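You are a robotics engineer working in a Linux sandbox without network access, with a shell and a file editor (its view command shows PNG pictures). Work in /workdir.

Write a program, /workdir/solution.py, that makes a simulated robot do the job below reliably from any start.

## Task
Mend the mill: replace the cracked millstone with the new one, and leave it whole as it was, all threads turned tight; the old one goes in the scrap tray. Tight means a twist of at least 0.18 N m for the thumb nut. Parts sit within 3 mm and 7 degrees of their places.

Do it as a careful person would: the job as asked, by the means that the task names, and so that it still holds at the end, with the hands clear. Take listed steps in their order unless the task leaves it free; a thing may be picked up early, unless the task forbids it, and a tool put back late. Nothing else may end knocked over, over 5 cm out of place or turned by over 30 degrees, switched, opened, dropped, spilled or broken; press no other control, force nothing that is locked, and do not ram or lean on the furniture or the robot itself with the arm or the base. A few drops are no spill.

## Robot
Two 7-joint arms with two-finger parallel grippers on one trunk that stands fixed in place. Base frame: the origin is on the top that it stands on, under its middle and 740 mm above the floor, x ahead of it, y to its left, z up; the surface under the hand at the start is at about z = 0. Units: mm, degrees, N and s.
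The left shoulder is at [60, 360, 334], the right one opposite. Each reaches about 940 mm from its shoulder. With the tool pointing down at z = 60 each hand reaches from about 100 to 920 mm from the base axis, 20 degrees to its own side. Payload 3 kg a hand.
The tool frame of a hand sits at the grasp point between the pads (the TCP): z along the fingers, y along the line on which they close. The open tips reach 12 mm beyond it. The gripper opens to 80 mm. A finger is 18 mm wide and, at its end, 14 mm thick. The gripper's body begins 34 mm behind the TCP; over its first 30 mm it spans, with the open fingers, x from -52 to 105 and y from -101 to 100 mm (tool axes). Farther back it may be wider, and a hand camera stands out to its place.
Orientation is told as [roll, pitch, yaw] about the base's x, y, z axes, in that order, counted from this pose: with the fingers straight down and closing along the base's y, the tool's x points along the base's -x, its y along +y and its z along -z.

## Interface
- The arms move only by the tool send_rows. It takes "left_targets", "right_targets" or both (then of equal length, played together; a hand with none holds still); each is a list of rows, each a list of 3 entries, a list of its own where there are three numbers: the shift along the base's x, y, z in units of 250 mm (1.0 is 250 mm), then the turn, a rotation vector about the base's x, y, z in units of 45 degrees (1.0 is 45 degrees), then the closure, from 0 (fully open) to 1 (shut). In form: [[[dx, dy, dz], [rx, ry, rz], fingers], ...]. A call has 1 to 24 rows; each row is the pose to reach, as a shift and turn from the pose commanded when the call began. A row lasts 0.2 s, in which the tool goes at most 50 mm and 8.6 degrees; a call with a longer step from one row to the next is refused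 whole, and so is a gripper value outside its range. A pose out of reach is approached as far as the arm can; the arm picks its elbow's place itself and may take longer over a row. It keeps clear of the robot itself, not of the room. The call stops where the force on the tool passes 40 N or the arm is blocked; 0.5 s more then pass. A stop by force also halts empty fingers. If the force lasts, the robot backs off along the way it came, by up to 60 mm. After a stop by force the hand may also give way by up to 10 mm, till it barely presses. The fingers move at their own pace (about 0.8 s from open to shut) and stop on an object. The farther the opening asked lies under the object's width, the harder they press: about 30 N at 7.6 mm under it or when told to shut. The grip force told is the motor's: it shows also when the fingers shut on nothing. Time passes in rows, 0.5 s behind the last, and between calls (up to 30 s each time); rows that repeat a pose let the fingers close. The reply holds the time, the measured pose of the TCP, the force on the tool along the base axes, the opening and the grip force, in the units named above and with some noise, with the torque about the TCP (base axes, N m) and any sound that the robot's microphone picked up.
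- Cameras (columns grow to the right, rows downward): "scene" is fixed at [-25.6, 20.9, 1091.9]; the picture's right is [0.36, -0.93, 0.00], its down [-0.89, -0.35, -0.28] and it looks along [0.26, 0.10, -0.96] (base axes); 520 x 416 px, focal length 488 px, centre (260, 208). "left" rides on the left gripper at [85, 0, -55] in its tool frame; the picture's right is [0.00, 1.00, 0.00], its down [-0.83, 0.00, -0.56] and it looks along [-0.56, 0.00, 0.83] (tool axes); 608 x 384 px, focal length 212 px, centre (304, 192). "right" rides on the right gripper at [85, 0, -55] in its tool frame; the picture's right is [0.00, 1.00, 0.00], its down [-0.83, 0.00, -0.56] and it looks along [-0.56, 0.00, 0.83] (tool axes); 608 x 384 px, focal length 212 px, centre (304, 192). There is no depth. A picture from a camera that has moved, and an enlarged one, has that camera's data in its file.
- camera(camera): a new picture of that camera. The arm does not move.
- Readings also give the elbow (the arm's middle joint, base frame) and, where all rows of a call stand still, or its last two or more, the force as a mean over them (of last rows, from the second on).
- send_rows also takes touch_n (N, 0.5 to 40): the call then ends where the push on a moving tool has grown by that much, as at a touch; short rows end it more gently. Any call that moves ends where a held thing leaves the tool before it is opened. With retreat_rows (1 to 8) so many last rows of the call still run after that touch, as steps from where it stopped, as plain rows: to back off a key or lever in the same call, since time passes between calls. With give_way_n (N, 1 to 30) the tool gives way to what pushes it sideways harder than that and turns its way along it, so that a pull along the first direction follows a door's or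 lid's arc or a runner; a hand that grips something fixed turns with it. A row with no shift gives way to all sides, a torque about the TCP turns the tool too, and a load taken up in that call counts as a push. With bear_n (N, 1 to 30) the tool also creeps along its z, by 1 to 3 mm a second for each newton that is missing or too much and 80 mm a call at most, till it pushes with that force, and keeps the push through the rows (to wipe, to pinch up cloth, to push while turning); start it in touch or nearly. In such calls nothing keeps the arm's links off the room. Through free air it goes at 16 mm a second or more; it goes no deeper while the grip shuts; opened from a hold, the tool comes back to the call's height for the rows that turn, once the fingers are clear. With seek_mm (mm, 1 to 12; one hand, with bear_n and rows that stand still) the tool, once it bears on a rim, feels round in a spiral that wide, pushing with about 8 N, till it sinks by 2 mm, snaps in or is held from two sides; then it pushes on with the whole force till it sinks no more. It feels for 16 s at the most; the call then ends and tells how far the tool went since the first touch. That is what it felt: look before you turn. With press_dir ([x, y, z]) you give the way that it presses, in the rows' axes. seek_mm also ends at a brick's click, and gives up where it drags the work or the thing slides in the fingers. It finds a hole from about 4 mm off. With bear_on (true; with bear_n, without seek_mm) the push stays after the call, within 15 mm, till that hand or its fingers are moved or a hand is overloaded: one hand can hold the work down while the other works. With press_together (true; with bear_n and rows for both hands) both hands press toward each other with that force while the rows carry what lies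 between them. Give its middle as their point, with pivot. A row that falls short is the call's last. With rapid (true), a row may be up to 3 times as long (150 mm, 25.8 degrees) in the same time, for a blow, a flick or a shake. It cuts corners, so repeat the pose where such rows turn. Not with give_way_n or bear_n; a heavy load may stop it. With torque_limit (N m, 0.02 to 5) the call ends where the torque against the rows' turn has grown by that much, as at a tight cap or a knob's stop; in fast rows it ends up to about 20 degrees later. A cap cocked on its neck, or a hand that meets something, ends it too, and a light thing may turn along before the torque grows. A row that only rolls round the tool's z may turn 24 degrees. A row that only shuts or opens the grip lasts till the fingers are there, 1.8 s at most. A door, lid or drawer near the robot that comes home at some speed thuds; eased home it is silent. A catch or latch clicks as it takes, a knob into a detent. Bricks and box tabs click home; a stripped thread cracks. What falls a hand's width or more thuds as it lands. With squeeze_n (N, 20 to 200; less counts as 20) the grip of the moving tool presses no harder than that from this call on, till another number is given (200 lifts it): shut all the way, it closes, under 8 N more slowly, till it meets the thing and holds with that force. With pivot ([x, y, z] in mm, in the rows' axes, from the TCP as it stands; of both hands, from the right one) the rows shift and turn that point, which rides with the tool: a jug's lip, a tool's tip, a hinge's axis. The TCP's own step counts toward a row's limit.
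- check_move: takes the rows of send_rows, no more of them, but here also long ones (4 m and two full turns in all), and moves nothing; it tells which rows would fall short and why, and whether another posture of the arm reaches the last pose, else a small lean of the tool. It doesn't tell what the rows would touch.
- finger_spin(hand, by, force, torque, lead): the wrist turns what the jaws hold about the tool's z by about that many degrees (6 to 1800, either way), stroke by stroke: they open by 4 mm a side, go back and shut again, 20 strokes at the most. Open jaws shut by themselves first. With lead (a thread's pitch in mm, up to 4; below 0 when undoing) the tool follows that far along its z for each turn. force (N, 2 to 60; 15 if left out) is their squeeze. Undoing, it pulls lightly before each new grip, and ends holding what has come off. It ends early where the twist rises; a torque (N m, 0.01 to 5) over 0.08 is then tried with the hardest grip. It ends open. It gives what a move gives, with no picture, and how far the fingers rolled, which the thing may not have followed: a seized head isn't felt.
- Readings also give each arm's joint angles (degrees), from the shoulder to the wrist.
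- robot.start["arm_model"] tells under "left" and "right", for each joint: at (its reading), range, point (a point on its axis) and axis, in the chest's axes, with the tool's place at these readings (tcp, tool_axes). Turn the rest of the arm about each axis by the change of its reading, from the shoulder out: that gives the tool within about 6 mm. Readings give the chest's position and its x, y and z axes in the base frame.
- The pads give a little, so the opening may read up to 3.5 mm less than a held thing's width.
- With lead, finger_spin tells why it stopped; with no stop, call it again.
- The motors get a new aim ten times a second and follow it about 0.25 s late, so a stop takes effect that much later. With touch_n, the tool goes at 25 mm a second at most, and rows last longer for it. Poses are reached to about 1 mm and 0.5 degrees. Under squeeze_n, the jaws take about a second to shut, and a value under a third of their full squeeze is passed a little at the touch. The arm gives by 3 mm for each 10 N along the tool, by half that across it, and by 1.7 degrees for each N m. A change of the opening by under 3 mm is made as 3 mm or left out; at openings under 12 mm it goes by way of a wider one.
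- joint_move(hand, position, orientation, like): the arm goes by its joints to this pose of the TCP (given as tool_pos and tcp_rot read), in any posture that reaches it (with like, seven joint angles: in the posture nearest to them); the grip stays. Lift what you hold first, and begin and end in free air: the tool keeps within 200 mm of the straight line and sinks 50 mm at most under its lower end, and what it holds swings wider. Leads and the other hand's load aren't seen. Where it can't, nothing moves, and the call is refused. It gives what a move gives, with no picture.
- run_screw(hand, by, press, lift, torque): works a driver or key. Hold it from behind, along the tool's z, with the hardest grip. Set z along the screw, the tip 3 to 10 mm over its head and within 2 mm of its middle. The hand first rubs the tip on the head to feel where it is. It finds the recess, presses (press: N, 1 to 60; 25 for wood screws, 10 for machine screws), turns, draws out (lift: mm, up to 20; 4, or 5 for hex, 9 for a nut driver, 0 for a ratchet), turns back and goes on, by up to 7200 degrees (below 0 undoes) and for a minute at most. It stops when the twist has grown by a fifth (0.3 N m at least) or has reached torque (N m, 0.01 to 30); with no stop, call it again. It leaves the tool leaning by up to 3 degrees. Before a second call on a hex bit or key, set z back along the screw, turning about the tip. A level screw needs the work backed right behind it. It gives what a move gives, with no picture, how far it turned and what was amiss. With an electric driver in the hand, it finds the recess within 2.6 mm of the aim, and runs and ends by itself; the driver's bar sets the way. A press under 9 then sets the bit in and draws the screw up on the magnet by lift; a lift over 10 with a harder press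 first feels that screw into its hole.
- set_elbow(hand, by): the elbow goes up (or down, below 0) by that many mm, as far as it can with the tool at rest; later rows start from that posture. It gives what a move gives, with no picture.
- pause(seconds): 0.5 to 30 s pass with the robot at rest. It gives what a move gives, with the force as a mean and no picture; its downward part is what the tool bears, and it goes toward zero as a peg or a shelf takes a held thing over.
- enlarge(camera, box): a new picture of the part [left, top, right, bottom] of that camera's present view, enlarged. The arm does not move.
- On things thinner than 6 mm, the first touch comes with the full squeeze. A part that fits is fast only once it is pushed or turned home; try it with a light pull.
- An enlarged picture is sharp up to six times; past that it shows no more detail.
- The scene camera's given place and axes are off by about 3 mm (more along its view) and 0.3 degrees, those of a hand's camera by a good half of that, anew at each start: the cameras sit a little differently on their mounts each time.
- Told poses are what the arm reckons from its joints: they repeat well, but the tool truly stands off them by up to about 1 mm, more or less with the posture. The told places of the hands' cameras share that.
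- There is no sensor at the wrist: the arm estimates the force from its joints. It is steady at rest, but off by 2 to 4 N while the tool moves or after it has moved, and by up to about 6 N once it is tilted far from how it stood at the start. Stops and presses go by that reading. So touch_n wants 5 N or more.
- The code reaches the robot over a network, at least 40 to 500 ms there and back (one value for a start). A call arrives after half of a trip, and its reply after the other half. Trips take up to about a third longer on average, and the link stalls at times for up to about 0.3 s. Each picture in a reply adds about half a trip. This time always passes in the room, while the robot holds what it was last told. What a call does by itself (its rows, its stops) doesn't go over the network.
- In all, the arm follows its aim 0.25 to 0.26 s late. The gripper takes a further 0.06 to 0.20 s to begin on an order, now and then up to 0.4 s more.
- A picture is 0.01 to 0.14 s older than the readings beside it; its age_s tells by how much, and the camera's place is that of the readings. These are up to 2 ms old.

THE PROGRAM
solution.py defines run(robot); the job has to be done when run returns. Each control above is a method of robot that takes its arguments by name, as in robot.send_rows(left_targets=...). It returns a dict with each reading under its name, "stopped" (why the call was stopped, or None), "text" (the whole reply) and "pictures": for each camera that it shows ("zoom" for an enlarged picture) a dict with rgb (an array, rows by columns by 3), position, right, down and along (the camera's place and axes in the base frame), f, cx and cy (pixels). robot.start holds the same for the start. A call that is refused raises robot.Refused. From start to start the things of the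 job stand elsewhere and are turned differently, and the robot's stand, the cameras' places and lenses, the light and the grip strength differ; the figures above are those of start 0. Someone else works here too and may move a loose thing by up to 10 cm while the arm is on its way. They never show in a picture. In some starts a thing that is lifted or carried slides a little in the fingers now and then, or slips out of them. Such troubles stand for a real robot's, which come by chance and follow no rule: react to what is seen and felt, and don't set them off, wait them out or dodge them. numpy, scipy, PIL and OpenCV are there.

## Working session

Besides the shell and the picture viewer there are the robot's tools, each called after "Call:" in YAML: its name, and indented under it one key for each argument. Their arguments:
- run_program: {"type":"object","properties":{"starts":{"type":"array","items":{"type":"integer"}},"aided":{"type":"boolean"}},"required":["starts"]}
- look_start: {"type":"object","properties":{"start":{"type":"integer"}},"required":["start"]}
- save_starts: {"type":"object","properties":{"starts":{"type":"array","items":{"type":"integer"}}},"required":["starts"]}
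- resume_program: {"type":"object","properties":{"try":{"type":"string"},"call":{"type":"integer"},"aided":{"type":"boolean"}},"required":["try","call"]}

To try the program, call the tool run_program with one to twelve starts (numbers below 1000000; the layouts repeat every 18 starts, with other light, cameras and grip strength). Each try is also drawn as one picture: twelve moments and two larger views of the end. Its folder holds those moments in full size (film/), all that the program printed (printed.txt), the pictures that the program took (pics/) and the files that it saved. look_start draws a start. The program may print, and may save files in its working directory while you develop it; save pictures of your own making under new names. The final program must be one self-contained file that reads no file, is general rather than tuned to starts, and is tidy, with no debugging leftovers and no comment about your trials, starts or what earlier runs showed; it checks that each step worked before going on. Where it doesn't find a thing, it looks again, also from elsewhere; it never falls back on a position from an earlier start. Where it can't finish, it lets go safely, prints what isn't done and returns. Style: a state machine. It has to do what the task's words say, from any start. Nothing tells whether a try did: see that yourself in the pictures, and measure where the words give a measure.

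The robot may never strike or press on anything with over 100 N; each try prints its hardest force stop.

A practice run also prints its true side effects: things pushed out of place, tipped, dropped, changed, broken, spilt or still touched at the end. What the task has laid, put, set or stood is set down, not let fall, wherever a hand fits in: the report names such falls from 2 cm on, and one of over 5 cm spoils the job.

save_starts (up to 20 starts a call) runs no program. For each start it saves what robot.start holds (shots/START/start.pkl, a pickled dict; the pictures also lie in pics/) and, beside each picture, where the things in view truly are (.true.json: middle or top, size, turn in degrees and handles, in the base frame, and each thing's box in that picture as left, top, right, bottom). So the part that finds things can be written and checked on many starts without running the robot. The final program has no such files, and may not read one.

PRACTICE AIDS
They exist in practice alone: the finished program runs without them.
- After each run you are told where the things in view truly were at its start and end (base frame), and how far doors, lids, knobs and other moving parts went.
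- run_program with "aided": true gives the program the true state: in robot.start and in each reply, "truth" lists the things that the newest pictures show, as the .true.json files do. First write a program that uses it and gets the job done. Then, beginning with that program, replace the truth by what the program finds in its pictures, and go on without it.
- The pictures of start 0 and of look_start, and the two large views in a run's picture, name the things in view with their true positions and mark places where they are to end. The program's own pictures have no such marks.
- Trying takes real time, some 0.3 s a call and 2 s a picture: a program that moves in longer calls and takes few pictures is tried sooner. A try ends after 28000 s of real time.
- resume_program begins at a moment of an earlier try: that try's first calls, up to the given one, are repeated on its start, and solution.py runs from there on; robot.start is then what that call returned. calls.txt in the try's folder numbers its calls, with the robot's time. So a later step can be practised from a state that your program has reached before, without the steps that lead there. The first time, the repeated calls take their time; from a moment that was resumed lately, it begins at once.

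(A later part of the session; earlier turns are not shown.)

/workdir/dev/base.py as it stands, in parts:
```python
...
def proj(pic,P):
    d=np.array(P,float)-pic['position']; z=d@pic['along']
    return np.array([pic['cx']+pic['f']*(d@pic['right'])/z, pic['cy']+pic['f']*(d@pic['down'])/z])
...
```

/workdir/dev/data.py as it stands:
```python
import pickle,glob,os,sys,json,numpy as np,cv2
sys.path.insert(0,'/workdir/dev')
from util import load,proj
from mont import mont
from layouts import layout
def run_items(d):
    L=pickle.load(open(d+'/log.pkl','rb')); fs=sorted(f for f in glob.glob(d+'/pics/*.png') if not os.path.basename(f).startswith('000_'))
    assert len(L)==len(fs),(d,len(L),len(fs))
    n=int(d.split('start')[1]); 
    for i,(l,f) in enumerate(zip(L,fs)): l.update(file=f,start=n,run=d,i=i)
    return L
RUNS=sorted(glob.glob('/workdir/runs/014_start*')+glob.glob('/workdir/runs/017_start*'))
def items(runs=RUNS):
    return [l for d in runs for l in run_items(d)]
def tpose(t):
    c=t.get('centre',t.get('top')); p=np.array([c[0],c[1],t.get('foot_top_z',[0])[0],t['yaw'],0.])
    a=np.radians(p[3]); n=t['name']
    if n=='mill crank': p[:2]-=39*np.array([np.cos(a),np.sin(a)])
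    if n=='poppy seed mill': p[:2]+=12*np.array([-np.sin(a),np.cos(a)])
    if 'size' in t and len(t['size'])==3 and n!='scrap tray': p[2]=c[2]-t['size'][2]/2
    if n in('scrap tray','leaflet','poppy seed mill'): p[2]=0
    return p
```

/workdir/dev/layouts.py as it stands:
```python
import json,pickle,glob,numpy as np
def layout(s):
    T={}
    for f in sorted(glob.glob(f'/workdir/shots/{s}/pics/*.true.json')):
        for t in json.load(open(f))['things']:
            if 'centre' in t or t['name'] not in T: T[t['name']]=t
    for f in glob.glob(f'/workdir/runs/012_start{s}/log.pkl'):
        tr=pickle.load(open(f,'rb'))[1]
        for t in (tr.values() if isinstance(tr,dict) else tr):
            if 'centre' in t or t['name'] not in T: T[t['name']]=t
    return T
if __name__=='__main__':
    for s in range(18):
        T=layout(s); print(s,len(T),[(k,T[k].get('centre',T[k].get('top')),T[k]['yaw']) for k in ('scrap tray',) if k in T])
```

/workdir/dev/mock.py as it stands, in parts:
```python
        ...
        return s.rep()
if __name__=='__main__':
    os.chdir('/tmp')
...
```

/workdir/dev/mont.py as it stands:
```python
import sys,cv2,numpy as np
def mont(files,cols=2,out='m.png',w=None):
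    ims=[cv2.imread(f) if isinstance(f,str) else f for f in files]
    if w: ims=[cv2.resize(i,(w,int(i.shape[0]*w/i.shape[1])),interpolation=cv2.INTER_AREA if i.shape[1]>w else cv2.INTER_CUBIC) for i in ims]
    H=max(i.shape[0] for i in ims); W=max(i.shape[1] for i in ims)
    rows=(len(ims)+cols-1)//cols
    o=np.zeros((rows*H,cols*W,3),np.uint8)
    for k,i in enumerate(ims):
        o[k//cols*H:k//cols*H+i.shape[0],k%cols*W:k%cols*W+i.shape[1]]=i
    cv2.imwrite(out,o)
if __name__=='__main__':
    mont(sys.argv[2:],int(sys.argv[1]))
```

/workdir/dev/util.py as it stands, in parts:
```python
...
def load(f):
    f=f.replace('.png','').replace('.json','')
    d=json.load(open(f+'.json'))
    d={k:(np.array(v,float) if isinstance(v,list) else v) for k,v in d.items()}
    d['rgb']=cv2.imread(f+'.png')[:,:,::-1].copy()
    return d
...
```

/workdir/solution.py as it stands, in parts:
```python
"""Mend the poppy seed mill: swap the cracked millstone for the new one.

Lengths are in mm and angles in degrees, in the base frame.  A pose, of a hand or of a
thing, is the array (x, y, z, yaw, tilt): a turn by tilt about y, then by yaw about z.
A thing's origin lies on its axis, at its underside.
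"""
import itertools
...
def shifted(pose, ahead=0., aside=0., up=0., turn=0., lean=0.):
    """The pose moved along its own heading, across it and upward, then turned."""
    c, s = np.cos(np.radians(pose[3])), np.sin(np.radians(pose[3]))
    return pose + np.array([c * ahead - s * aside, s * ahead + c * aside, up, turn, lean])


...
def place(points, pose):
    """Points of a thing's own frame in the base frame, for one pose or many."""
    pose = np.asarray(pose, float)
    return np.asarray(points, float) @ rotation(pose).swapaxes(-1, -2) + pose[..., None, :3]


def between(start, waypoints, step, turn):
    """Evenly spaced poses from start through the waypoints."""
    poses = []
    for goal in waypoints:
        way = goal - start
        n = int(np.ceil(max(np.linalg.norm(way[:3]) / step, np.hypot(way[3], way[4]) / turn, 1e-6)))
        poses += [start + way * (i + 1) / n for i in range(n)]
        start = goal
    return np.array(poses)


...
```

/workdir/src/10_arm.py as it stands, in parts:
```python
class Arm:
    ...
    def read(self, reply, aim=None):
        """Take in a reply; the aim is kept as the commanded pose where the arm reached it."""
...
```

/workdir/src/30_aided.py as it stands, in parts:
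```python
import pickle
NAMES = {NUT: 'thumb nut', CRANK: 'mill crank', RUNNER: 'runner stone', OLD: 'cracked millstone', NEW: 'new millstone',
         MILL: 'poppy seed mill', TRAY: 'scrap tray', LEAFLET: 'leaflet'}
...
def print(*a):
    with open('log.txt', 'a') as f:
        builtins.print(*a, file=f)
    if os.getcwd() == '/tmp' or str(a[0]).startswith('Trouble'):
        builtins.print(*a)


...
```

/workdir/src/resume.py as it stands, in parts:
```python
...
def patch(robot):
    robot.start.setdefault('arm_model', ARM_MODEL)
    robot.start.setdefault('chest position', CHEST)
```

View /workdir/m.png

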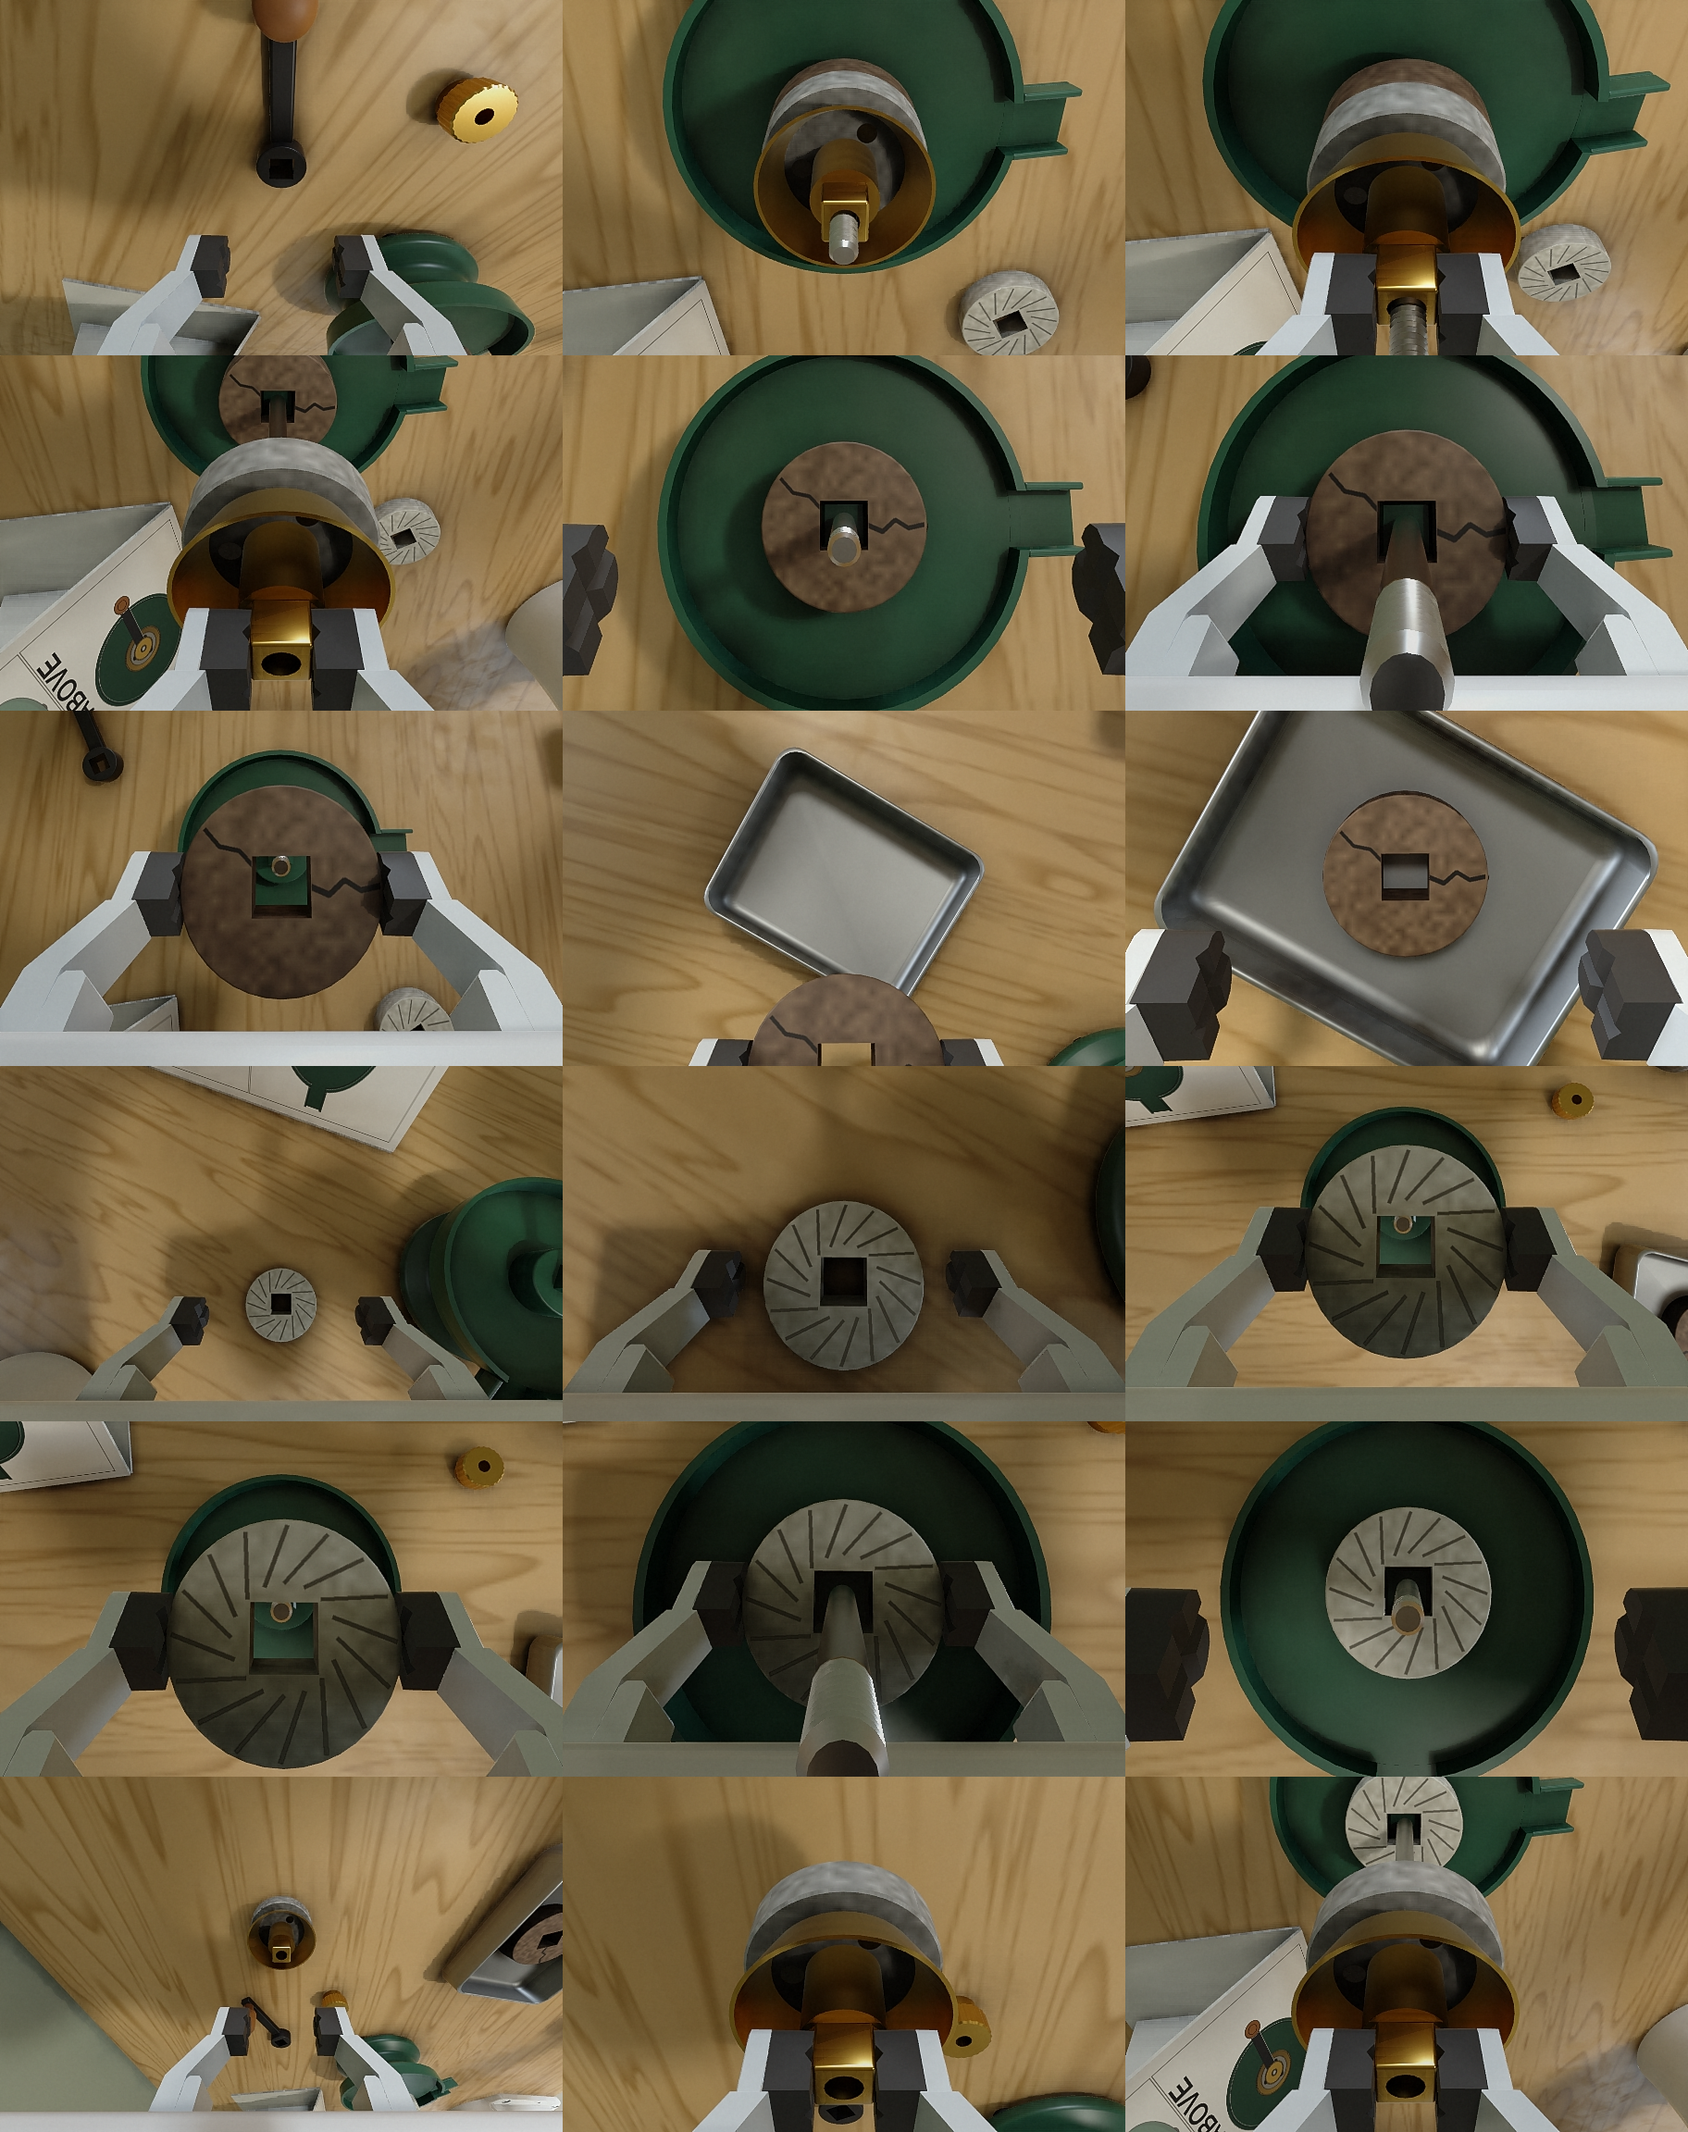

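```bash
cd /workdir && mkdir -p old && cp src/*.py old/ && cat > src/00_head.py <<'E'
"""Mend the poppy seed mill: swap the cracked millstone for the new one.

Lengths are in mm and angles in degrees, in the base frame.  A pose, of a hand or of a
thing, is the array (x, y, z, yaw, tilt): a turn by tilt about y, then by yaw about z.
A thing's origin lies on its axis, at its underside.
"""
import itertools
from collections import namedtuple

import cv2
import numpy as np
from scipy import ndimage, optimize
from scipy.spatial.transform import Rotation


# Geometry

def wrap(angle, period=360):
    return (np.asarray(angle) + period / 2) % period - period / 2


def bearing(v):
    return np.degrees(np.arctan2(v[..., 1], v[..., 0]))


def length(v):
    return np.linalg.norm(v, axis=-1)


def shifted(pose, ahead=0., aside=0., up=0., turn=0., lean=0.):
    """The pose moved along its own heading, across it and upward, then turned."""
    c, s = np.cos(np.radians(pose[3])), np.sin(np.radians(pose[3]))
    return pose + np.array([c * ahead - s * aside, s * ahead + c * aside, up, turn, lean])


def rotation(pose):
    pose = np.asarray(pose, float)
    yaw, tilt = np.radians(pose[..., 3]), np.radians(pose[..., 4])
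    c, s, ct, st = np.cos(yaw), np.sin(yaw), np.cos(tilt), np.sin(tilt)
    rows = np.stack([c * ct, -s, c * st, s * ct, c, s * st, -st, 0 * c, ct], -1)
    return rows.reshape(pose.shape[:-1] + (3, 3))


def place(points, pose):
    """Points of a thing's own frame in the base frame, for one pose or many."""
    pose = np.asarray(pose, float)
    return np.asarray(points, float) @ rotation(pose).swapaxes(-1, -2) + pose[..., None, :3]


def local(points, pose):
    """Points of the base frame in a thing's own frame."""
    return (points - pose[:3]) @ rotation(pose)


def between(start, waypoints, step, turn):
    """Evenly spaced poses from start through the waypoints."""
    poses = []
    for goal in waypoints:
        way = goal - start
        n = int(np.ceil(max(length(way[:3]) / step, length(way[3:]) / turn, 1e-6)))
        poses += [start + way * (i + 1) / n for i in range(n)]
        start = goal
    return np.array(poses)


def grid(*axes):
    """All combinations of the values, one to a row."""
    return np.stack(np.meshgrid(*axes, indexing='ij'), -1).reshape(-1, len(axes)).astype(float)


def outside(a, b):
    """Distance from a corner, given the distances from its two faces."""
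    return np.hypot(np.maximum(a, 0), np.maximum(b, 0)) + np.minimum(np.maximum(a, b), 0)


class Solid(namedtuple('Solid', 'colour x y bottom top low high')):
    """An upright body between two sections (half length, half width, rounding); without colour, a hollow."""

    def section(self, z):
        share = np.clip((z - self.bottom) / (self.top - self.bottom), 0, 1)
        return [low + (high - low) * share if high != low else low for low, high in zip(self.low, self.high)]

    def distance(self, points):
        x, y, z = np.moveaxis(points, -1, 0)
        along, across, radius = self.section(z)
        slant = np.hypot(1, np.abs(np.subtract(self.high, self.low)).max() / (self.top - self.bottom))
        side = outside(np.abs(x - self.x) - along, np.abs(y - self.y) - across) - radius
        return outside(side / slant, np.maximum(self.bottom - z, z - self.top) - (0 if self.colour else 1))

    def rim(self, z, spacing, inset=0.):
        """Evenly spaced points round the section at a height, and the way that the rim runs at each."""
        along, across, radius = self.section(z)
        a = np.radians(np.arange(-179.5, 180))
        ring = np.stack([np.sign(np.cos(a)) * along + radius * np.cos(a), np.sign(np.sin(a)) * across + radius * np.sin(a)], 1)
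        ring = np.vstack([ring, ring[:1]]) * (1 - inset) + (self.x, self.y)
        run = np.append(0, np.cumsum(length(np.diff(ring, axis=0))))
        count = max(12, int(run[-1] / spacing))
        at = (np.arange(count) + 0.5) * run[-1] / count
        points, ahead = (np.stack([np.interp(at + d, run, ring[:, 0]), np.interp(at + d, run, ring[:, 1]), 0 * at + z], 1)
                         for d in (0, 0.1))
        return points, (ahead - points) * 10


def drum(colour, radius, bottom, top, x=0, top_radius=None):
    return Solid(colour, x, 0, bottom, top, (0, 0, radius), (0, 0, top_radius or radius))


def block(colour, along, across, bottom, top, x=0, y=0):
    return Solid(colour, x, y, bottom, top, (along / 2, across / 2, 0), (along / 2, across / 2, 0))


class Shape:
    """A thing made of solids, which are added and hollowed out in their order."""

    def __init__(self, spacing, *solids):
        self.spacing, self.solids = spacing, solids
        rims = [solid.rim(z, spacing) for solid in solids for z in (solid.bottom, solid.top)]
        points, runs = map(np.vstack, zip(*rims))
        real = np.abs(self.distance(points)) < 0.3
        self.rims, self.runs = points[real], runs[real]
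        self.middle = (self.rims.min(0) + self.rims.max(0)) / 2
        self.radius = length(self.rims - self.middle).max()
        faces = [(solid.colour, solid.rim(z, 2 * spacing, inset)[0]) for solid in solids if solid.colour
                 for z, inset in ((solid.top, 0.25), (solid.top, 0.5), (solid.bottom, 0.35), ((solid.top + solid.bottom) / 2, 0))]
        points, colours = np.vstack([face for _, face in faces]), np.concatenate([[colour] * len(face) for colour, face in faces])
        real = np.abs(self.distance(points)) < 0.3
        self.faces, self.colours = points[real], colours[real]

    def distance(self, points):
        nearest = np.inf
        for solid in self.solids:
            gap = solid.distance(points)
            nearest = np.minimum(nearest, gap) if solid.colour else np.maximum(nearest, -gap)
        return nearest

    def edges(self, eye):
        """Points on the rims and on the flanks that bound the solids as seen from the eye, and their runs."""
        points, runs = [self.rims], [self.runs]
        for solid in self.solids:
            low, high = (solid.rim(z, 0.5)[0] for z in (solid.bottom, solid.top))
            if solid.colour and np.any(length((low - eye)[:, :2]).min() > 15):
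                toward = bearing(np.array([solid.x, solid.y]) - eye[:2])
                for pick in (np.argmin, np.argmax):
                    foot, head = (ring[pick(wrap(bearing(ring - eye) - toward))] for ring in (low, high))
                    count = int(length(head - foot) / self.spacing)
                    points.append(foot + (head - foot) * (np.arange(count)[:, None] + 0.5) / max(count, 1))
                    runs.append(np.tile((head - foot) / length(head - foot), (count, 1)))
        return np.vstack(points), np.vstack(runs)


# The things of the job

NUT, CRANK, RUNNER, OLD, NEW = 'thumb nut', 'crank', 'runner stone', 'cracked millstone', 'new millstone'
MILL, TRAY, LEAFLET = 'mill', 'scrap tray', 'leaflet'
GREEN, BRASS, GREY, BLACK, BROWN, STEEL = range(1, 7)

SHAPES = {
    MILL: Shape(6, drum(GREEN, 65, 0, 14), drum(GREEN, 45, 14, 44), drum(GREEN, 71, 44, 60),
                block(GREEN, 24, 30, 47, 58, y=-80), block(None, 18, 34, 50, 60, y=-80), drum(None, 68, 50, 60),
                drum(GREEN, 21, 50, 64), drum(STEEL, 4, 64, 150)),
    OLD: Shape(3, drum(BROWN, 29, 0, 16), block(None, 16.5, 16.5, 0, 16)),
    NEW: Shape(3, drum(GREY, 29, 0, 16), block(None, 16.5, 16.5, 0, 16)),
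    RUNNER: Shape(3, drum(GREY, 29, 0, 16), drum(BRASS, 22, 16, 35, top_radius=29), drum(None, 20.5, 17, 35, top_radius=27.5),
                  drum(BRASS, 11, 16, 40), block(BRASS, 14, 14, 40, 53), drum(None, 4.5, 0, 53)),
    CRANK: Shape(3, drum(BLACK, 15, 0, 14), block(BLACK, 76, 14, 0, 8, x=50), drum(BROWN, 11, 10, 42, x=82),
                 block(None, 15, 15, 0, 14)),
    NUT: Shape(2, drum(BRASS, 12, 0, 8), drum(BRASS, 14.7, 8, 22), drum(None, 4.2, 0, 22)),
    TRAY: Shape(8, Solid(STEEL, 0, 0, 0, 30, (58, 43, 12), (58, 43, 12)), Solid(None, 0, 0, 4, 30, (58, 43, 10), (58, 43, 10))),
    LEAFLET: Shape(16, Solid(GREY, 0, 0, 0, 265, (210, 96, 0), (210, 1, 0))),
}
E
cat > dev/overlay.py <<'E'
import sys; sys.path.insert(0,'/workdir/dev')
from data import *
import types
def loadsrc(*names):
    m=types.ModuleType('S'); exec(compile(''.join(open('/workdir/src/'+n).read() for n in names),'S','exec'),m.__dict__); return m
TN={'thumb nut':'thumb nut','mill crank':'crank','runner stone':'runner stone','cracked millstone':'cracked millstone','new millstone':'new millstone','poppy seed mill':'mill','scrap tray':'scrap tray','leaflet':'leaflet'}
def truths(l): 
    o={TN[k]:tpose(t) for k,t in l['truth'].items()}
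    if 'crank' in o and l['truth']['mill crank']['tilt'] in (2,3,4): o['crank'][4]=3; o['crank'][2]+=1.5
    return o
def crop(pic,P,size=420,m=15):
    q=proj(pic,P); lo=q.min(0)-m; hi=q.max(0)+m; c=(lo+hi)/2; r=(hi-lo).max()/2; s=size/2/r
    M=np.array([[s,0,size/2-s*(c[0]-.5)],[0,s,size/2-s*(c[1]-.5)]]); im=cv2.warpAffine(pic['rgb'][:,:,::-1],M,(size,size),flags=cv2.INTER_CUBIC)
    im=(255*(im/255.)**.7).astype(np.uint8)
    return im,(lambda P:(proj(pic,P)-c)*s+size/2)
def dots(im,q,col=(0,255,255)):
    for x,y in q:
        if abs(x)<1e4 and abs(y)<1e4: cv2.circle(im,(int(x*16),int(y*16)),16,col,-1,cv2.LINE_AA,4)
E
python - <<'E'
import sys; sys.path.insert(0,'dev')
from overlay import *
S=loadsrc('00_head.py')
for k,s in S.SHAPES.items(): print(k,len(s.rims),len(s.faces),s.middle,round(s.radius))
I=run_items('runs/017_start35'); ims=[]
for i,name in [(3,'mill'),(20,'mill'),(14,'mill'),(23,'scrap tray'),(15,'runner stone'),(17,'runner stone'),(10,'crank'),(5,'crank'),(12,'crank'),(7,'thumb nut'),(28,'new millstone'),(0,'leaflet')]:
    l=I[i]; pic=load(l['file']); T=truths(l); T0=truths(I[1]); pose=T.get(name,T0.get(name)); sh=S.SHAPES[name]
    eye=S.local(pic['position'],pose); P,R=sh.edges(eye); u=(eye-P)/S.length(eye-P)[:,None]
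    vis=sh.distance(P[:,None]+u[:,None]*np.geomspace(1,300,40)[:,None]).min(1)>-0.2
    W=S.place(P[vis],pose); q=proj(pic,W); ok=(q>0).all(1)&(q<(608,384)).all(1)
    im,f=crop(pic,W[ok],480); dots(im,f(W)); ims.append(im)
mont(ims,4,'m.png')
E
```

```text
mill 611 341 [-7.10542736e-15 -1.20013517e+01  7.50000000e+01] 107
cracked millstone 164 86 [0. 0. 8.] 30
new millstone 164 86 [0. 0. 8.] 30
runner stone 431 218 [ 0.   0.  26.5] 39
crank 263 172 [ 3.90321110e+01 -6.62979645e-03  2.10000000e+01] 58
thumb nut 192 123 [ 0.  0. 11.] 18
scrap tray 234 48 [ 0.  0. 15.] 86
leaflet 128 88 [  0.    0.  132.5] 264Traceback (most recent call last):
  File "<stdin>", line 8, in <module>
  File "S", line 52, in local
TypeError: 'NoneType' object is not subscriptable
```

View /workdir/m.png

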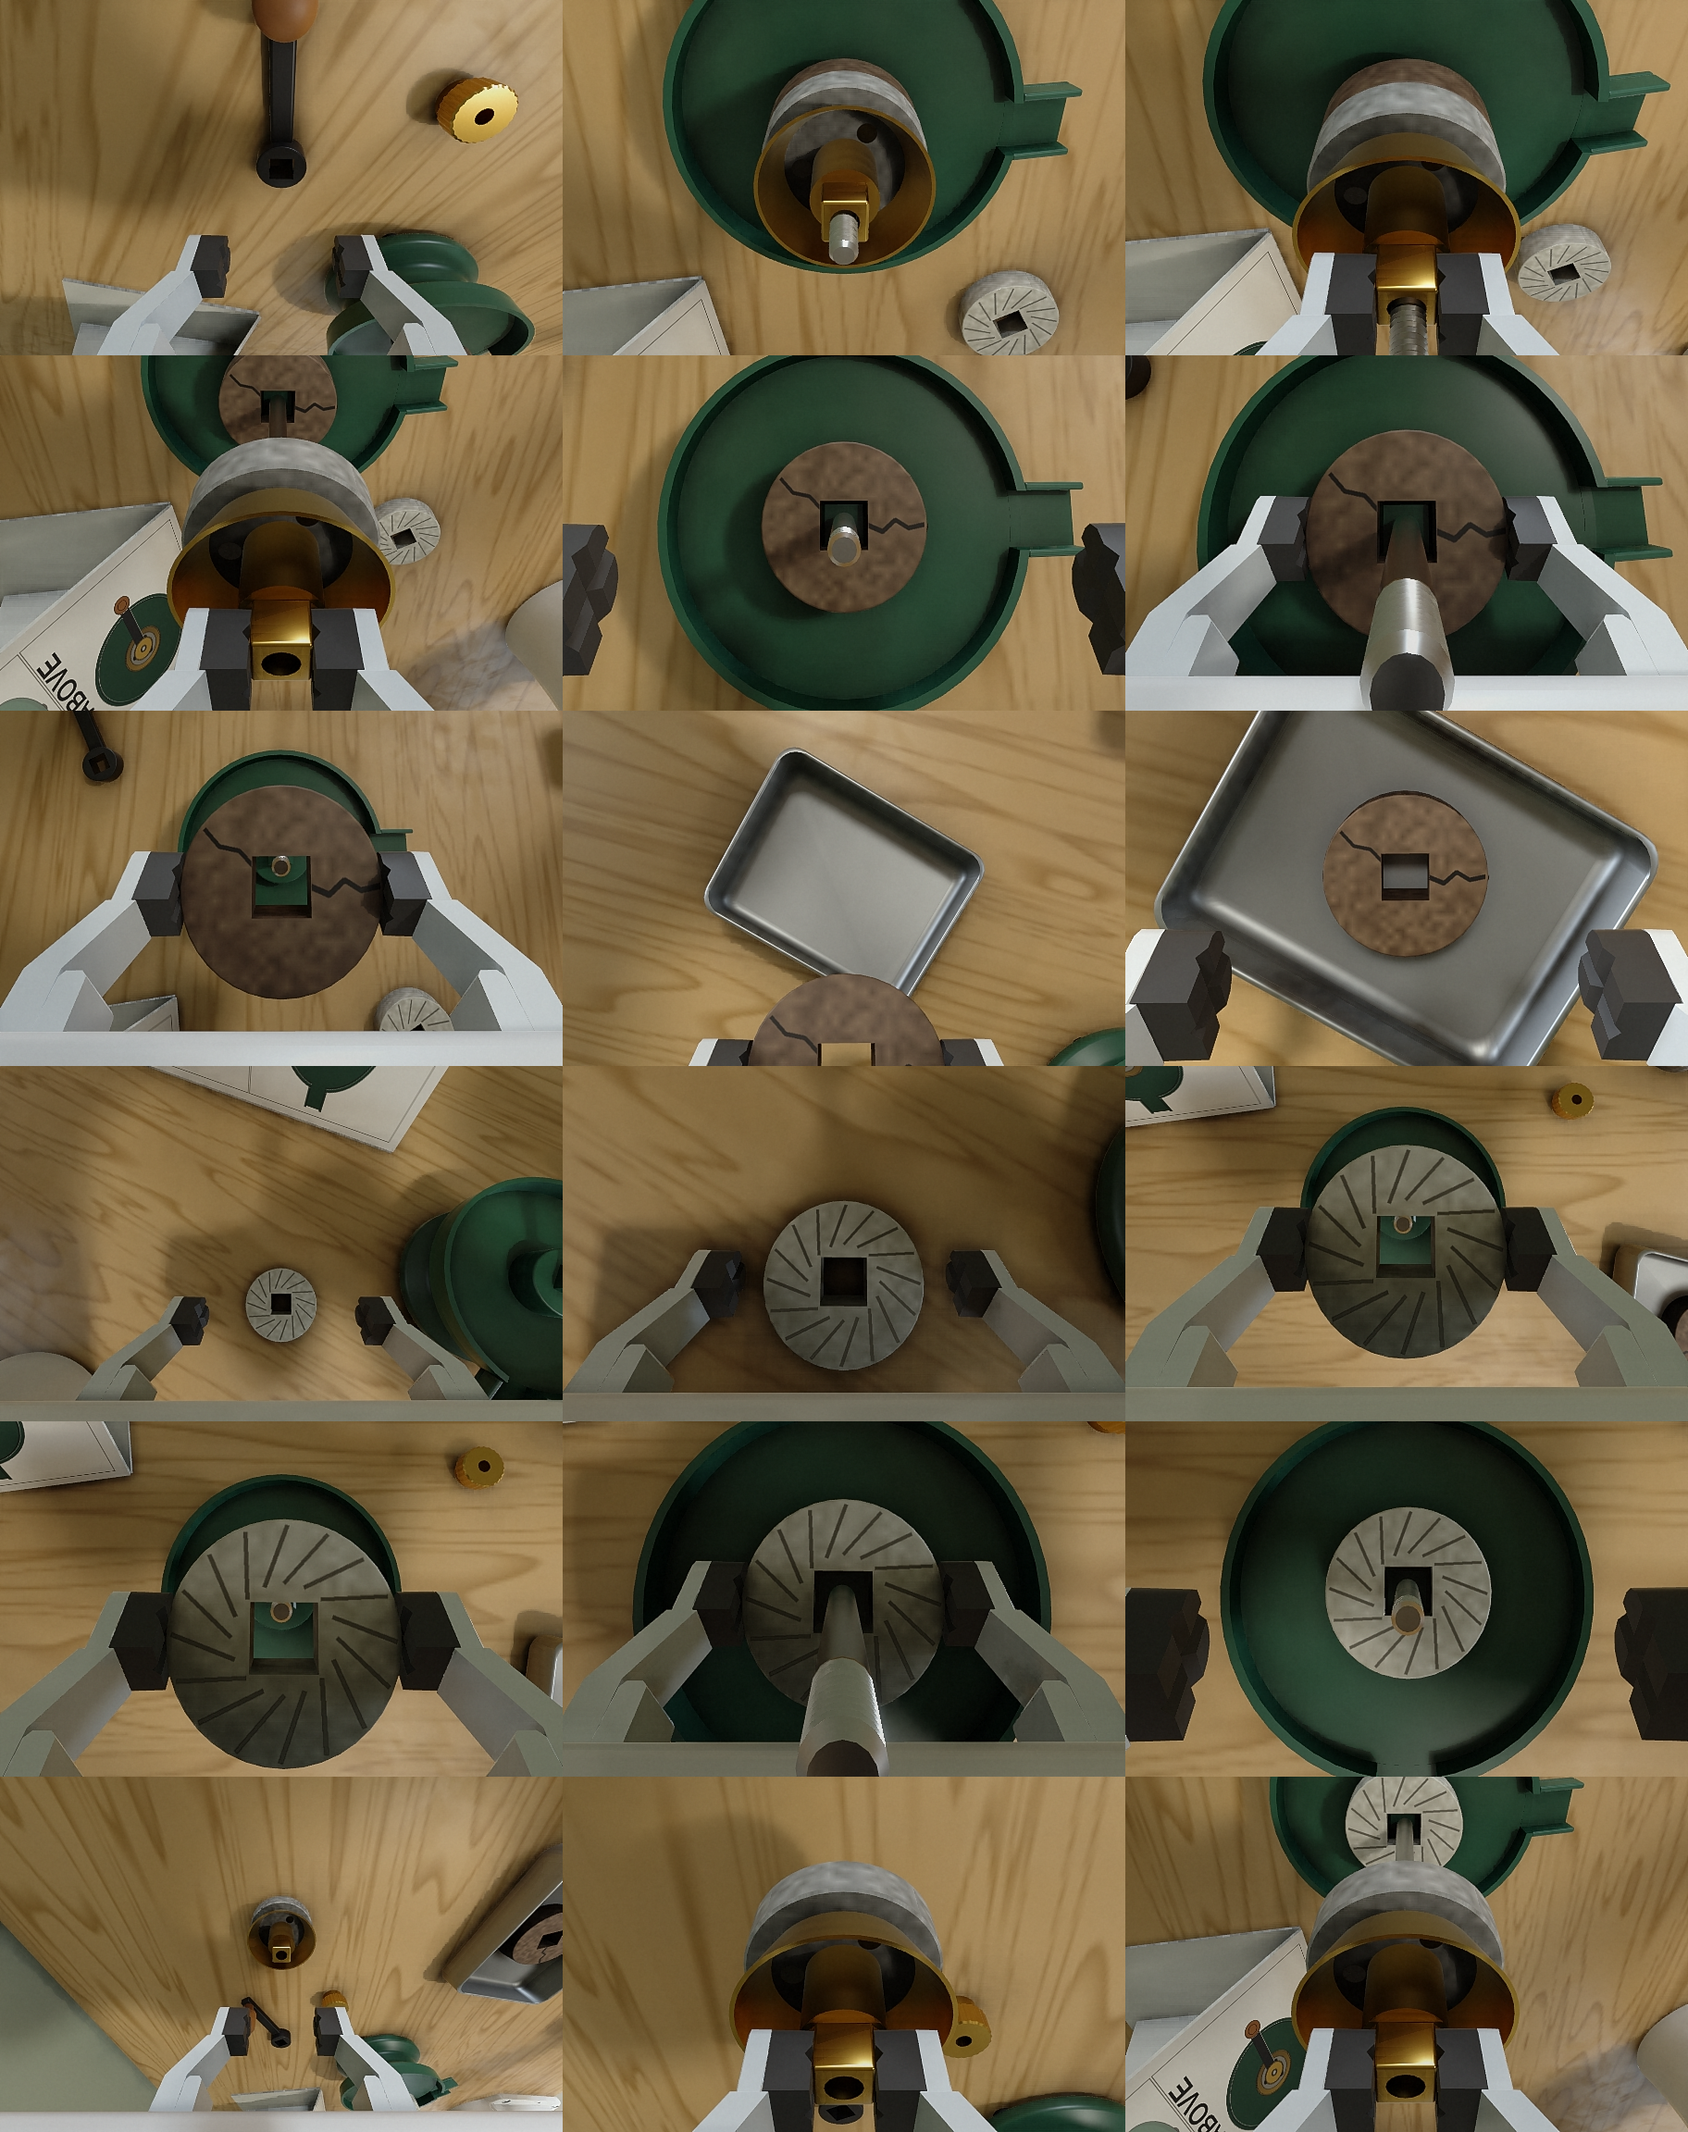

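```bash
cd /workdir && cat > dev/fitlib.py <<'E'
import sys; sys.path.insert(0,'/workdir/dev')
from overlay import *
from scipy import optimize,ndimage
from scipy.spatial.transform import Rotation
np.set_printoptions(precision=2,suppress=True,linewidth=200)
def world(I,i):
    T={}
    for l in I[:i+1]: T.update(truths(l))
    return T
E
cat > src/25_sight.py <<'E'
class View:
    """A picture from a hand's camera, with the maps that shapes are matched against."""

    def __init__(self, picture, turned, blockers, mount):
        self.told = np.array(picture['position']), np.array([picture[axis] for axis in ('right', 'down', 'along')])
        self.f, self.centre = picture['f'], np.array([picture['cx'], picture['cy']]) - 0.5
        self.turned, self.blockers = turned, blockers
        self.remount(mount)
        red, green, blue = np.moveaxis(np.log(picture['rgb'].astype(np.float32) + 8), -1, 0)
        self.tone = np.dstack([(red + green + blue) / 3, red - green, green - blue])
        self.size = np.array(red.shape[::-1])
        self.blurred = {}

    def remount(self, mount):
        """Correct the camera's place by a shift and a turn, given in the frame of the hand's pose."""
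        self.position = self.told[0] + self.turned @ mount[:3]
        self.axes = Rotation.from_rotvec(self.turned @ mount[3:], degrees=True).apply(self.told[1])

    def project(self, points):
        seen = (points - self.position) @ self.axes.T
        return self.centre + self.f * seen[..., :2] / np.maximum(seen[..., 2:], 1)

    def scale(self, point):
        """Pixels to the mm at a point."""
        return self.f / max(20, (point - self.position) @ self.axes[2])

    def shows(self, pixels):
        return np.all((pixels > 2) & (pixels < self.size - 3), -1)

    def clear_of_hand(self, points):
        ray = self.position - points
        far = length(ray)[:, None]
        ray, offset = ray / far, self.blockers[:, :3] - points[:, None]
        along = np.clip(np.sum(offset * ray[:, None], -1), 0, far)
        return np.all(length(offset - along[..., None] * ray[:, None]) > self.blockers[:, 3], 1)

    def contrast(self, blur):
        """For each pixel the products xx, xy and yy of the colour gradient, as a contrast."""
        blur = 1.3 ** max(0, round(np.log(blur) / np.log(1.3)))
        if blur not in self.blurred:
            image = cv2.GaussianBlur(self.tone * np.float32([1, 2, 1.5]), (0, 0), blur) * (2.5 * blur)
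            gy, gx = np.gradient(image, axis=(0, 1))
            self.blurred[blur] = np.dstack([(gx * gx).sum(-1), (gx * gy).sum(-1), (gy * gy).sum(-1)])
        return self.blurred[blur]

    def across(self, blur, pixels, normals):
        """The squared contrast across and along edges with these normals."""
        flat = pixels.reshape(-1, pixels.shape[-2], 2).astype(np.float32)
        products = cv2.remap(self.contrast(blur), flat, None, cv2.INTER_LINEAR).reshape(*pixels.shape[:-1], 3)
        (xx, xy, yy), (nx, ny) = np.moveaxis(products, -1, 0), np.moveaxis(normals, -1, 0)
        across = xx * nx * nx + 2 * xy * nx * ny + yy * ny * ny
        return across, xx + yy - across

    def normals(self, points, runs, pose):
        pixels = self.project(place(points, pose))
        run = self.project(place(points + 0.1 * runs, pose)) - pixels
        return pixels, run[..., ::-1] * (1, -1) / (length(run)[..., None] + 1e-9)


def snap(sightings, start, unpack, slack, reaches):
    """Draw the edges of a shape onto those of the pictures.

    sightings: (view, points, runs); unpack turns the figures that are sought into a pose;
    slack is how far each of them is likely to be from its start.
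    """
    figures = np.array(start, float)
    for reach in reaches:
        pose, matches = unpack(figures), []
        for view, points, runs in sightings:
            pixels, normals = view.normals(points, runs, pose)
            scale = view.scale(place(points, pose).mean(0))
            steps = np.linspace(-1, 1, 31) * max(reach * scale, 2)
            across, along = view.across(steps[-1] / 5, pixels[:, None] + steps[:, None] * normals[:, None], normals[:, None])
            strength = np.sqrt(np.maximum(across - along, 0))
            best = np.argmax(strength * (1 - 0.5 * np.linspace(-1, 1, 31) ** 2), 1)
            peak = strength[np.arange(len(best)), best]
            weights = peak / (peak + 0.25) * (best % 30 > 0) / scale
            matches.append((view, points, pixels + steps[best, None] * normals, normals * weights[:, None]))

        def misses(trial):
            pose = unpack(trial)
            gaps = [np.sum((view.project(place(points, pose)) - targets) * normals, 1) for view, points, targets, normals in matches]
            gaps = np.concatenate(gaps) / (0.2 * reach)
            return np.append(np.sign(gaps) * np.sqrt(np.log1p(gaps ** 2)), (trial - start) / slack)

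        figures = optimize.least_squares(misses, figures, diff_step=None, max_nfev=8, x_scale=slack).x
    return figures
E
cat > dev/t1.py <<'E'
from fitlib import *
S=loadsrc('00_head.py','25_sight.py')
def fingers(l):
    sp=np.array([(0, side * (l['width'] / 2 + out), z, radius) for side in (-1, 1) for out, z, radius in ((8, -6, 9), (8,3,9),(11, 12, 11), (15, 24, 12),(19,33,11))]+[(0, y, 52, 19) for y in np.linspace(-85, 85, 18)],float)
    sp[:,:3]=sp[:,:3]@l['turned'].T+l['pose'][:3]; return sp
def mkview(l,mount=np.zeros(6)):
    pic=load(l['file']); v=S.View(pic,l['turned'],fingers(l),mount); v.pic=pic; return v
def outline(v,name,pose,T):
    sh=S.SHAPES[name]; P,R=sh.edges(S.local(v.position,pose)); W=S.place(P,pose)
    ok=v.shows(v.project(W))&v.clear_of_hand(W); P,R,W=P[ok],R[ok],W[ok]
    u=v.position-W; far=S.length(u)[:,None]; X=W[:,None]+(u/far)[:,None]*np.minimum(np.geomspace(1,300,45),far-15)[...,None]
    vis=sh.distance(S.local(X,pose)).min(1)>-0.15
    for k,p in T.items():
        if k!=name: vis&=S.SHAPES[k].distance(S.local(X,p)).min(1)>-1
    return P[vis],R[vis]
def calibrate(I,idx=(3,4,5)):
    T=world(I,5); V=[mkview(I[i]) for i in idx]; mill=T['mill']; sight=[]
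    for v in V:
        for k in ('mill','runner stone','thumb nut'):
            P,R=outline(v,k,T[k],T); sight.append((v,P+(0,0,round(T[k][2]/2)*2),R))
    def unpack(x):
        for v in V: v.remount(x[3:])
        return np.array([x[0],x[1],0,x[2],0])
    x=S.snap(sight,np.r_[mill[[0,1,3]],np.zeros(6)],unpack,np.r_[10,10,10,2,2,2,.2,.2,.2],(4,3,2,1.5,1,1))
    return x[:3]-mill[[0,1,3]],x[3:]
if __name__=='__main__':
    import time
    for d in RUNS:
        I=run_items(d); t=time.time(); print(d[-11:],*calibrate(I),round(time.time()-t,1))
    I=run_items('runs/017_start35'); ims=[]; _,mount=calibrate(I)
    for i,name in [(3,'mill'),(20,'mill'),(14,'mill'),(23,'scrap tray'),(15,'runner stone'),(17,'runner stone'),(10,'crank'),(5,'crank'),(12,'crank'),(7,'thumb nut'),(28,'new millstone'),(0,'leaflet')]:
        v=mkview(I[i],mount*(i>0)); T=world(I,i); pose=T[name]; P,R=outline(v,name,pose,T)
        x=S.snap([(v,P,R)],pose[:4],lambda x:np.append(x,pose[4]),np.array([1,1,1,1.]),(2,1,1)); print(name,x-pose[:4])
        W=S.place(P,np.append(x,pose[4])); pic=dict(v.pic,position=v.position,right=v.axes[0],down=v.axes[1],along=v.axes[2])
        im,f=crop(pic,W,480); dots(im,f(W)); ims.append(im)
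    mont(ims,4,'m.png')
E
python dev/t1.py
```

```text
/014_start1 [-0.22  0.41  1.29] [ 0.75 -1.32 -0.8   0.08  0.22  0.03] 0.8
014_start11 [-1.04 -0.52 -0.84] [-0.36  0.32  1.8   0.1   0.3  -0.06] 0.9
014_start14 [-0.77 -0.23  0.18] [-0.09  0.87 -0.43  0.08  0.11 -0.1 ] 0.8
/014_start3 [-0.03 -1.13 -1.29] [-1.33  1.36  2.24 -0.04  0.08 -0.07] 0.8Traceback (most recent call last):
  File "/workdir/dev/t1.py", line 29, in <module>
    I=run_items(d); t=time.time(); print(d[-11:],*calibrate(I),round(time.time()-t,1))
                                                  ~~~~~~~~~^^^
  File "/workdir/dev/t1.py", line 17, in calibrate
    T=world(I,5); V=[mkview(I[i]) for i in idx]; mill=T['mill']; sight=[]
                            ~^^^
IndexError: list index out of range
```

```bash
cd /workdir && sed -i "s#^def items(#RUNS=[d for d in RUNS if not d.endswith('014_start6')]\ndef items(#" dev/data.py && python dev/t1.py
```

```text
/014_start1 [-0.22  0.41  1.29] [ 0.75 -1.32 -0.8   0.08  0.22  0.03] 0.8
014_start11 [-1.04 -0.52 -0.84] [-0.36  0.32  1.8   0.1   0.3  -0.06] 0.8
014_start14 [-0.77 -0.23  0.18] [-0.09  0.87 -0.43  0.08  0.11 -0.1 ] 0.8
/014_start3 [-0.03 -1.13 -1.29] [-1.33  1.36  2.24 -0.04  0.08 -0.07] 0.8
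/014_start8 [-0.53 -0.01  1.33] [-0.24 -2.38  3.34  0.2   0.73  0.34] 0.8
017_start18 [ 0.16 -0.95 -0.39] [ 0.62  1.41  2.5  -0.23  0.08 -0.12] 0.8
017_start20 [0.07 0.62 0.65] [-1.85  2.18  2.29 -0.05  0.18 -0.3 ] 0.7
017_start22 [ 0.43 -0.42  0.49] [ 4.34 -0.71  2.72  0.21  0.93  0.2 ] 0.7
017_start23 [ 0.73 -0.52  0.41] [ 2.48 -1.11  2.7   0.06  1.15 -0.23] 0.7
017_start24 [-0.27  0.58  0.88] [-0.86  0.66  2.49 -0.14  0.07 -0.29] 0.7
017_start25 [ 0.26 -0.28  1.76] [ 3.95 -0.68  2.88  0.13  1.12  0.01] 0.7
017_start26 [ 0.22 -0.21 -0.5 ] [ 2.3   0.54  0.51 -0.2   0.04 -0.07] 0.7
017_start27 [ 0.03 -0.37 -1.01] [ 0.24  0.57  2.38  0.1   0.1  -0.39] 0.7
017_start29 [-0.8  -0.09 -1.15] [-0.28  0.1   1.03 -0.14  0.17  0.19] 0.7
017_start31 [ 0.72 -0.14  0.91] [-0.47  0.39  3.87  0.05  0.11  0.09] 0.7
017_start33 [0.41 0.17 1.25] [ 0.46 -0.06  0.09  0.    0.16  0.05] 0.7
017_start35 [-0.68 -0.45 -0.5 ] [ 0.83 -0.14  2.63  0.02  0.34 -0.07] 0.7
mill [-0.64 -0.58 -1.78 -0.26]
mill [-0.59 -0.8  -2.37 -0.91]
mill [-1.76  1.57 -1.22 -0.03]
scrap tray [-0.76 -0.44 -1.66 -0.45]
runner stone [-1.01 -0.82  0.28 -0.44]
runner stone [-0.43  0.21 -0.1  -0.09]
crank [-1.28  1.09  0.87 -0.25]
crank [-1.44 -0.17 -1.59  0.65]
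crank [-0.78  3.76 -1.2   0.26]
thumb nut [-1.4  -1.82 -0.05 -0.02]
new millstone [-1.36 -1.53 -2.01  0.13]Traceback (most recent call last):
  File "/workdir/dev/t1.py", line 32, in <module>
    v=mkview(I[i],mount*(i>0)); T=world(I,i); pose=T[name]; P,R=outline(v,name,pose,T)
                                                   ~^^^^^^
KeyError: 'leaflet'
```

```bash
cd /workdir && sed -i "s/T=world(I,i); pose/T=world(I,max(i,2)); pose/; s/for d in RUNS:/for d in []:/; s/_,mount=calibrate(I)/mount=np.zeros(6)/; s/np.array(\[1,1,1,1.\]),(2,1,1))/np.array([2,2,2,1.]),(3,2,1,1))/" dev/t1.py && python dev/t1.py
```

```text
mill [-0.19 -0.62 -3.81 -0.28]
mill [-0.85 -0.02  1.73  0.51]
mill [-4.54  2.25 -3.51  0.05]
scrap tray [-0.2  -0.85 -3.88 -0.36]
runner stone [-1.21 -0.63 -1.82 -0.47]
runner stone [-0.67 -0.13 -2.29  0.01]
crank [-1.51  0.75 -0.81 -0.14]
crank [-2.2  -1.35 -1.4   0.11]
crank [-1.04  3.87 -3.63 -0.09]
thumb nut [-1.13 -1.78 -2.33 -0.01]
new millstone [ 0.28 -0.84 -3.16  0.17]Traceback (most recent call last):
  File "/workdir/dev/t1.py", line 32, in <module>
    v=mkview(I[i],mount*(i>0)); T=world(I,max(i,2)); pose=T[name]; P,R=outline(v,name,pose,T)
                                                          ~^^^^^^
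KeyError: 'leaflet'
```

```bash
cd /workdir && python - <<'E'
s=open('dev/fitlib.py').read()
s=s.replace("    T={}\n","    T={'leaflet':tpose(layout(I[0]['start']%18)['leaflet'])}\n")
open('dev/fitlib.py','w').write(s)
E
python dev/t1.py | tail -1 && python -c "
import cv2; im=cv2.imread('/workdir/m.png'); print(im.shape)"
```

```text
leaflet [-0.03 -2.46 -1.84 -0.08]
(1440, 1920, 3)
```

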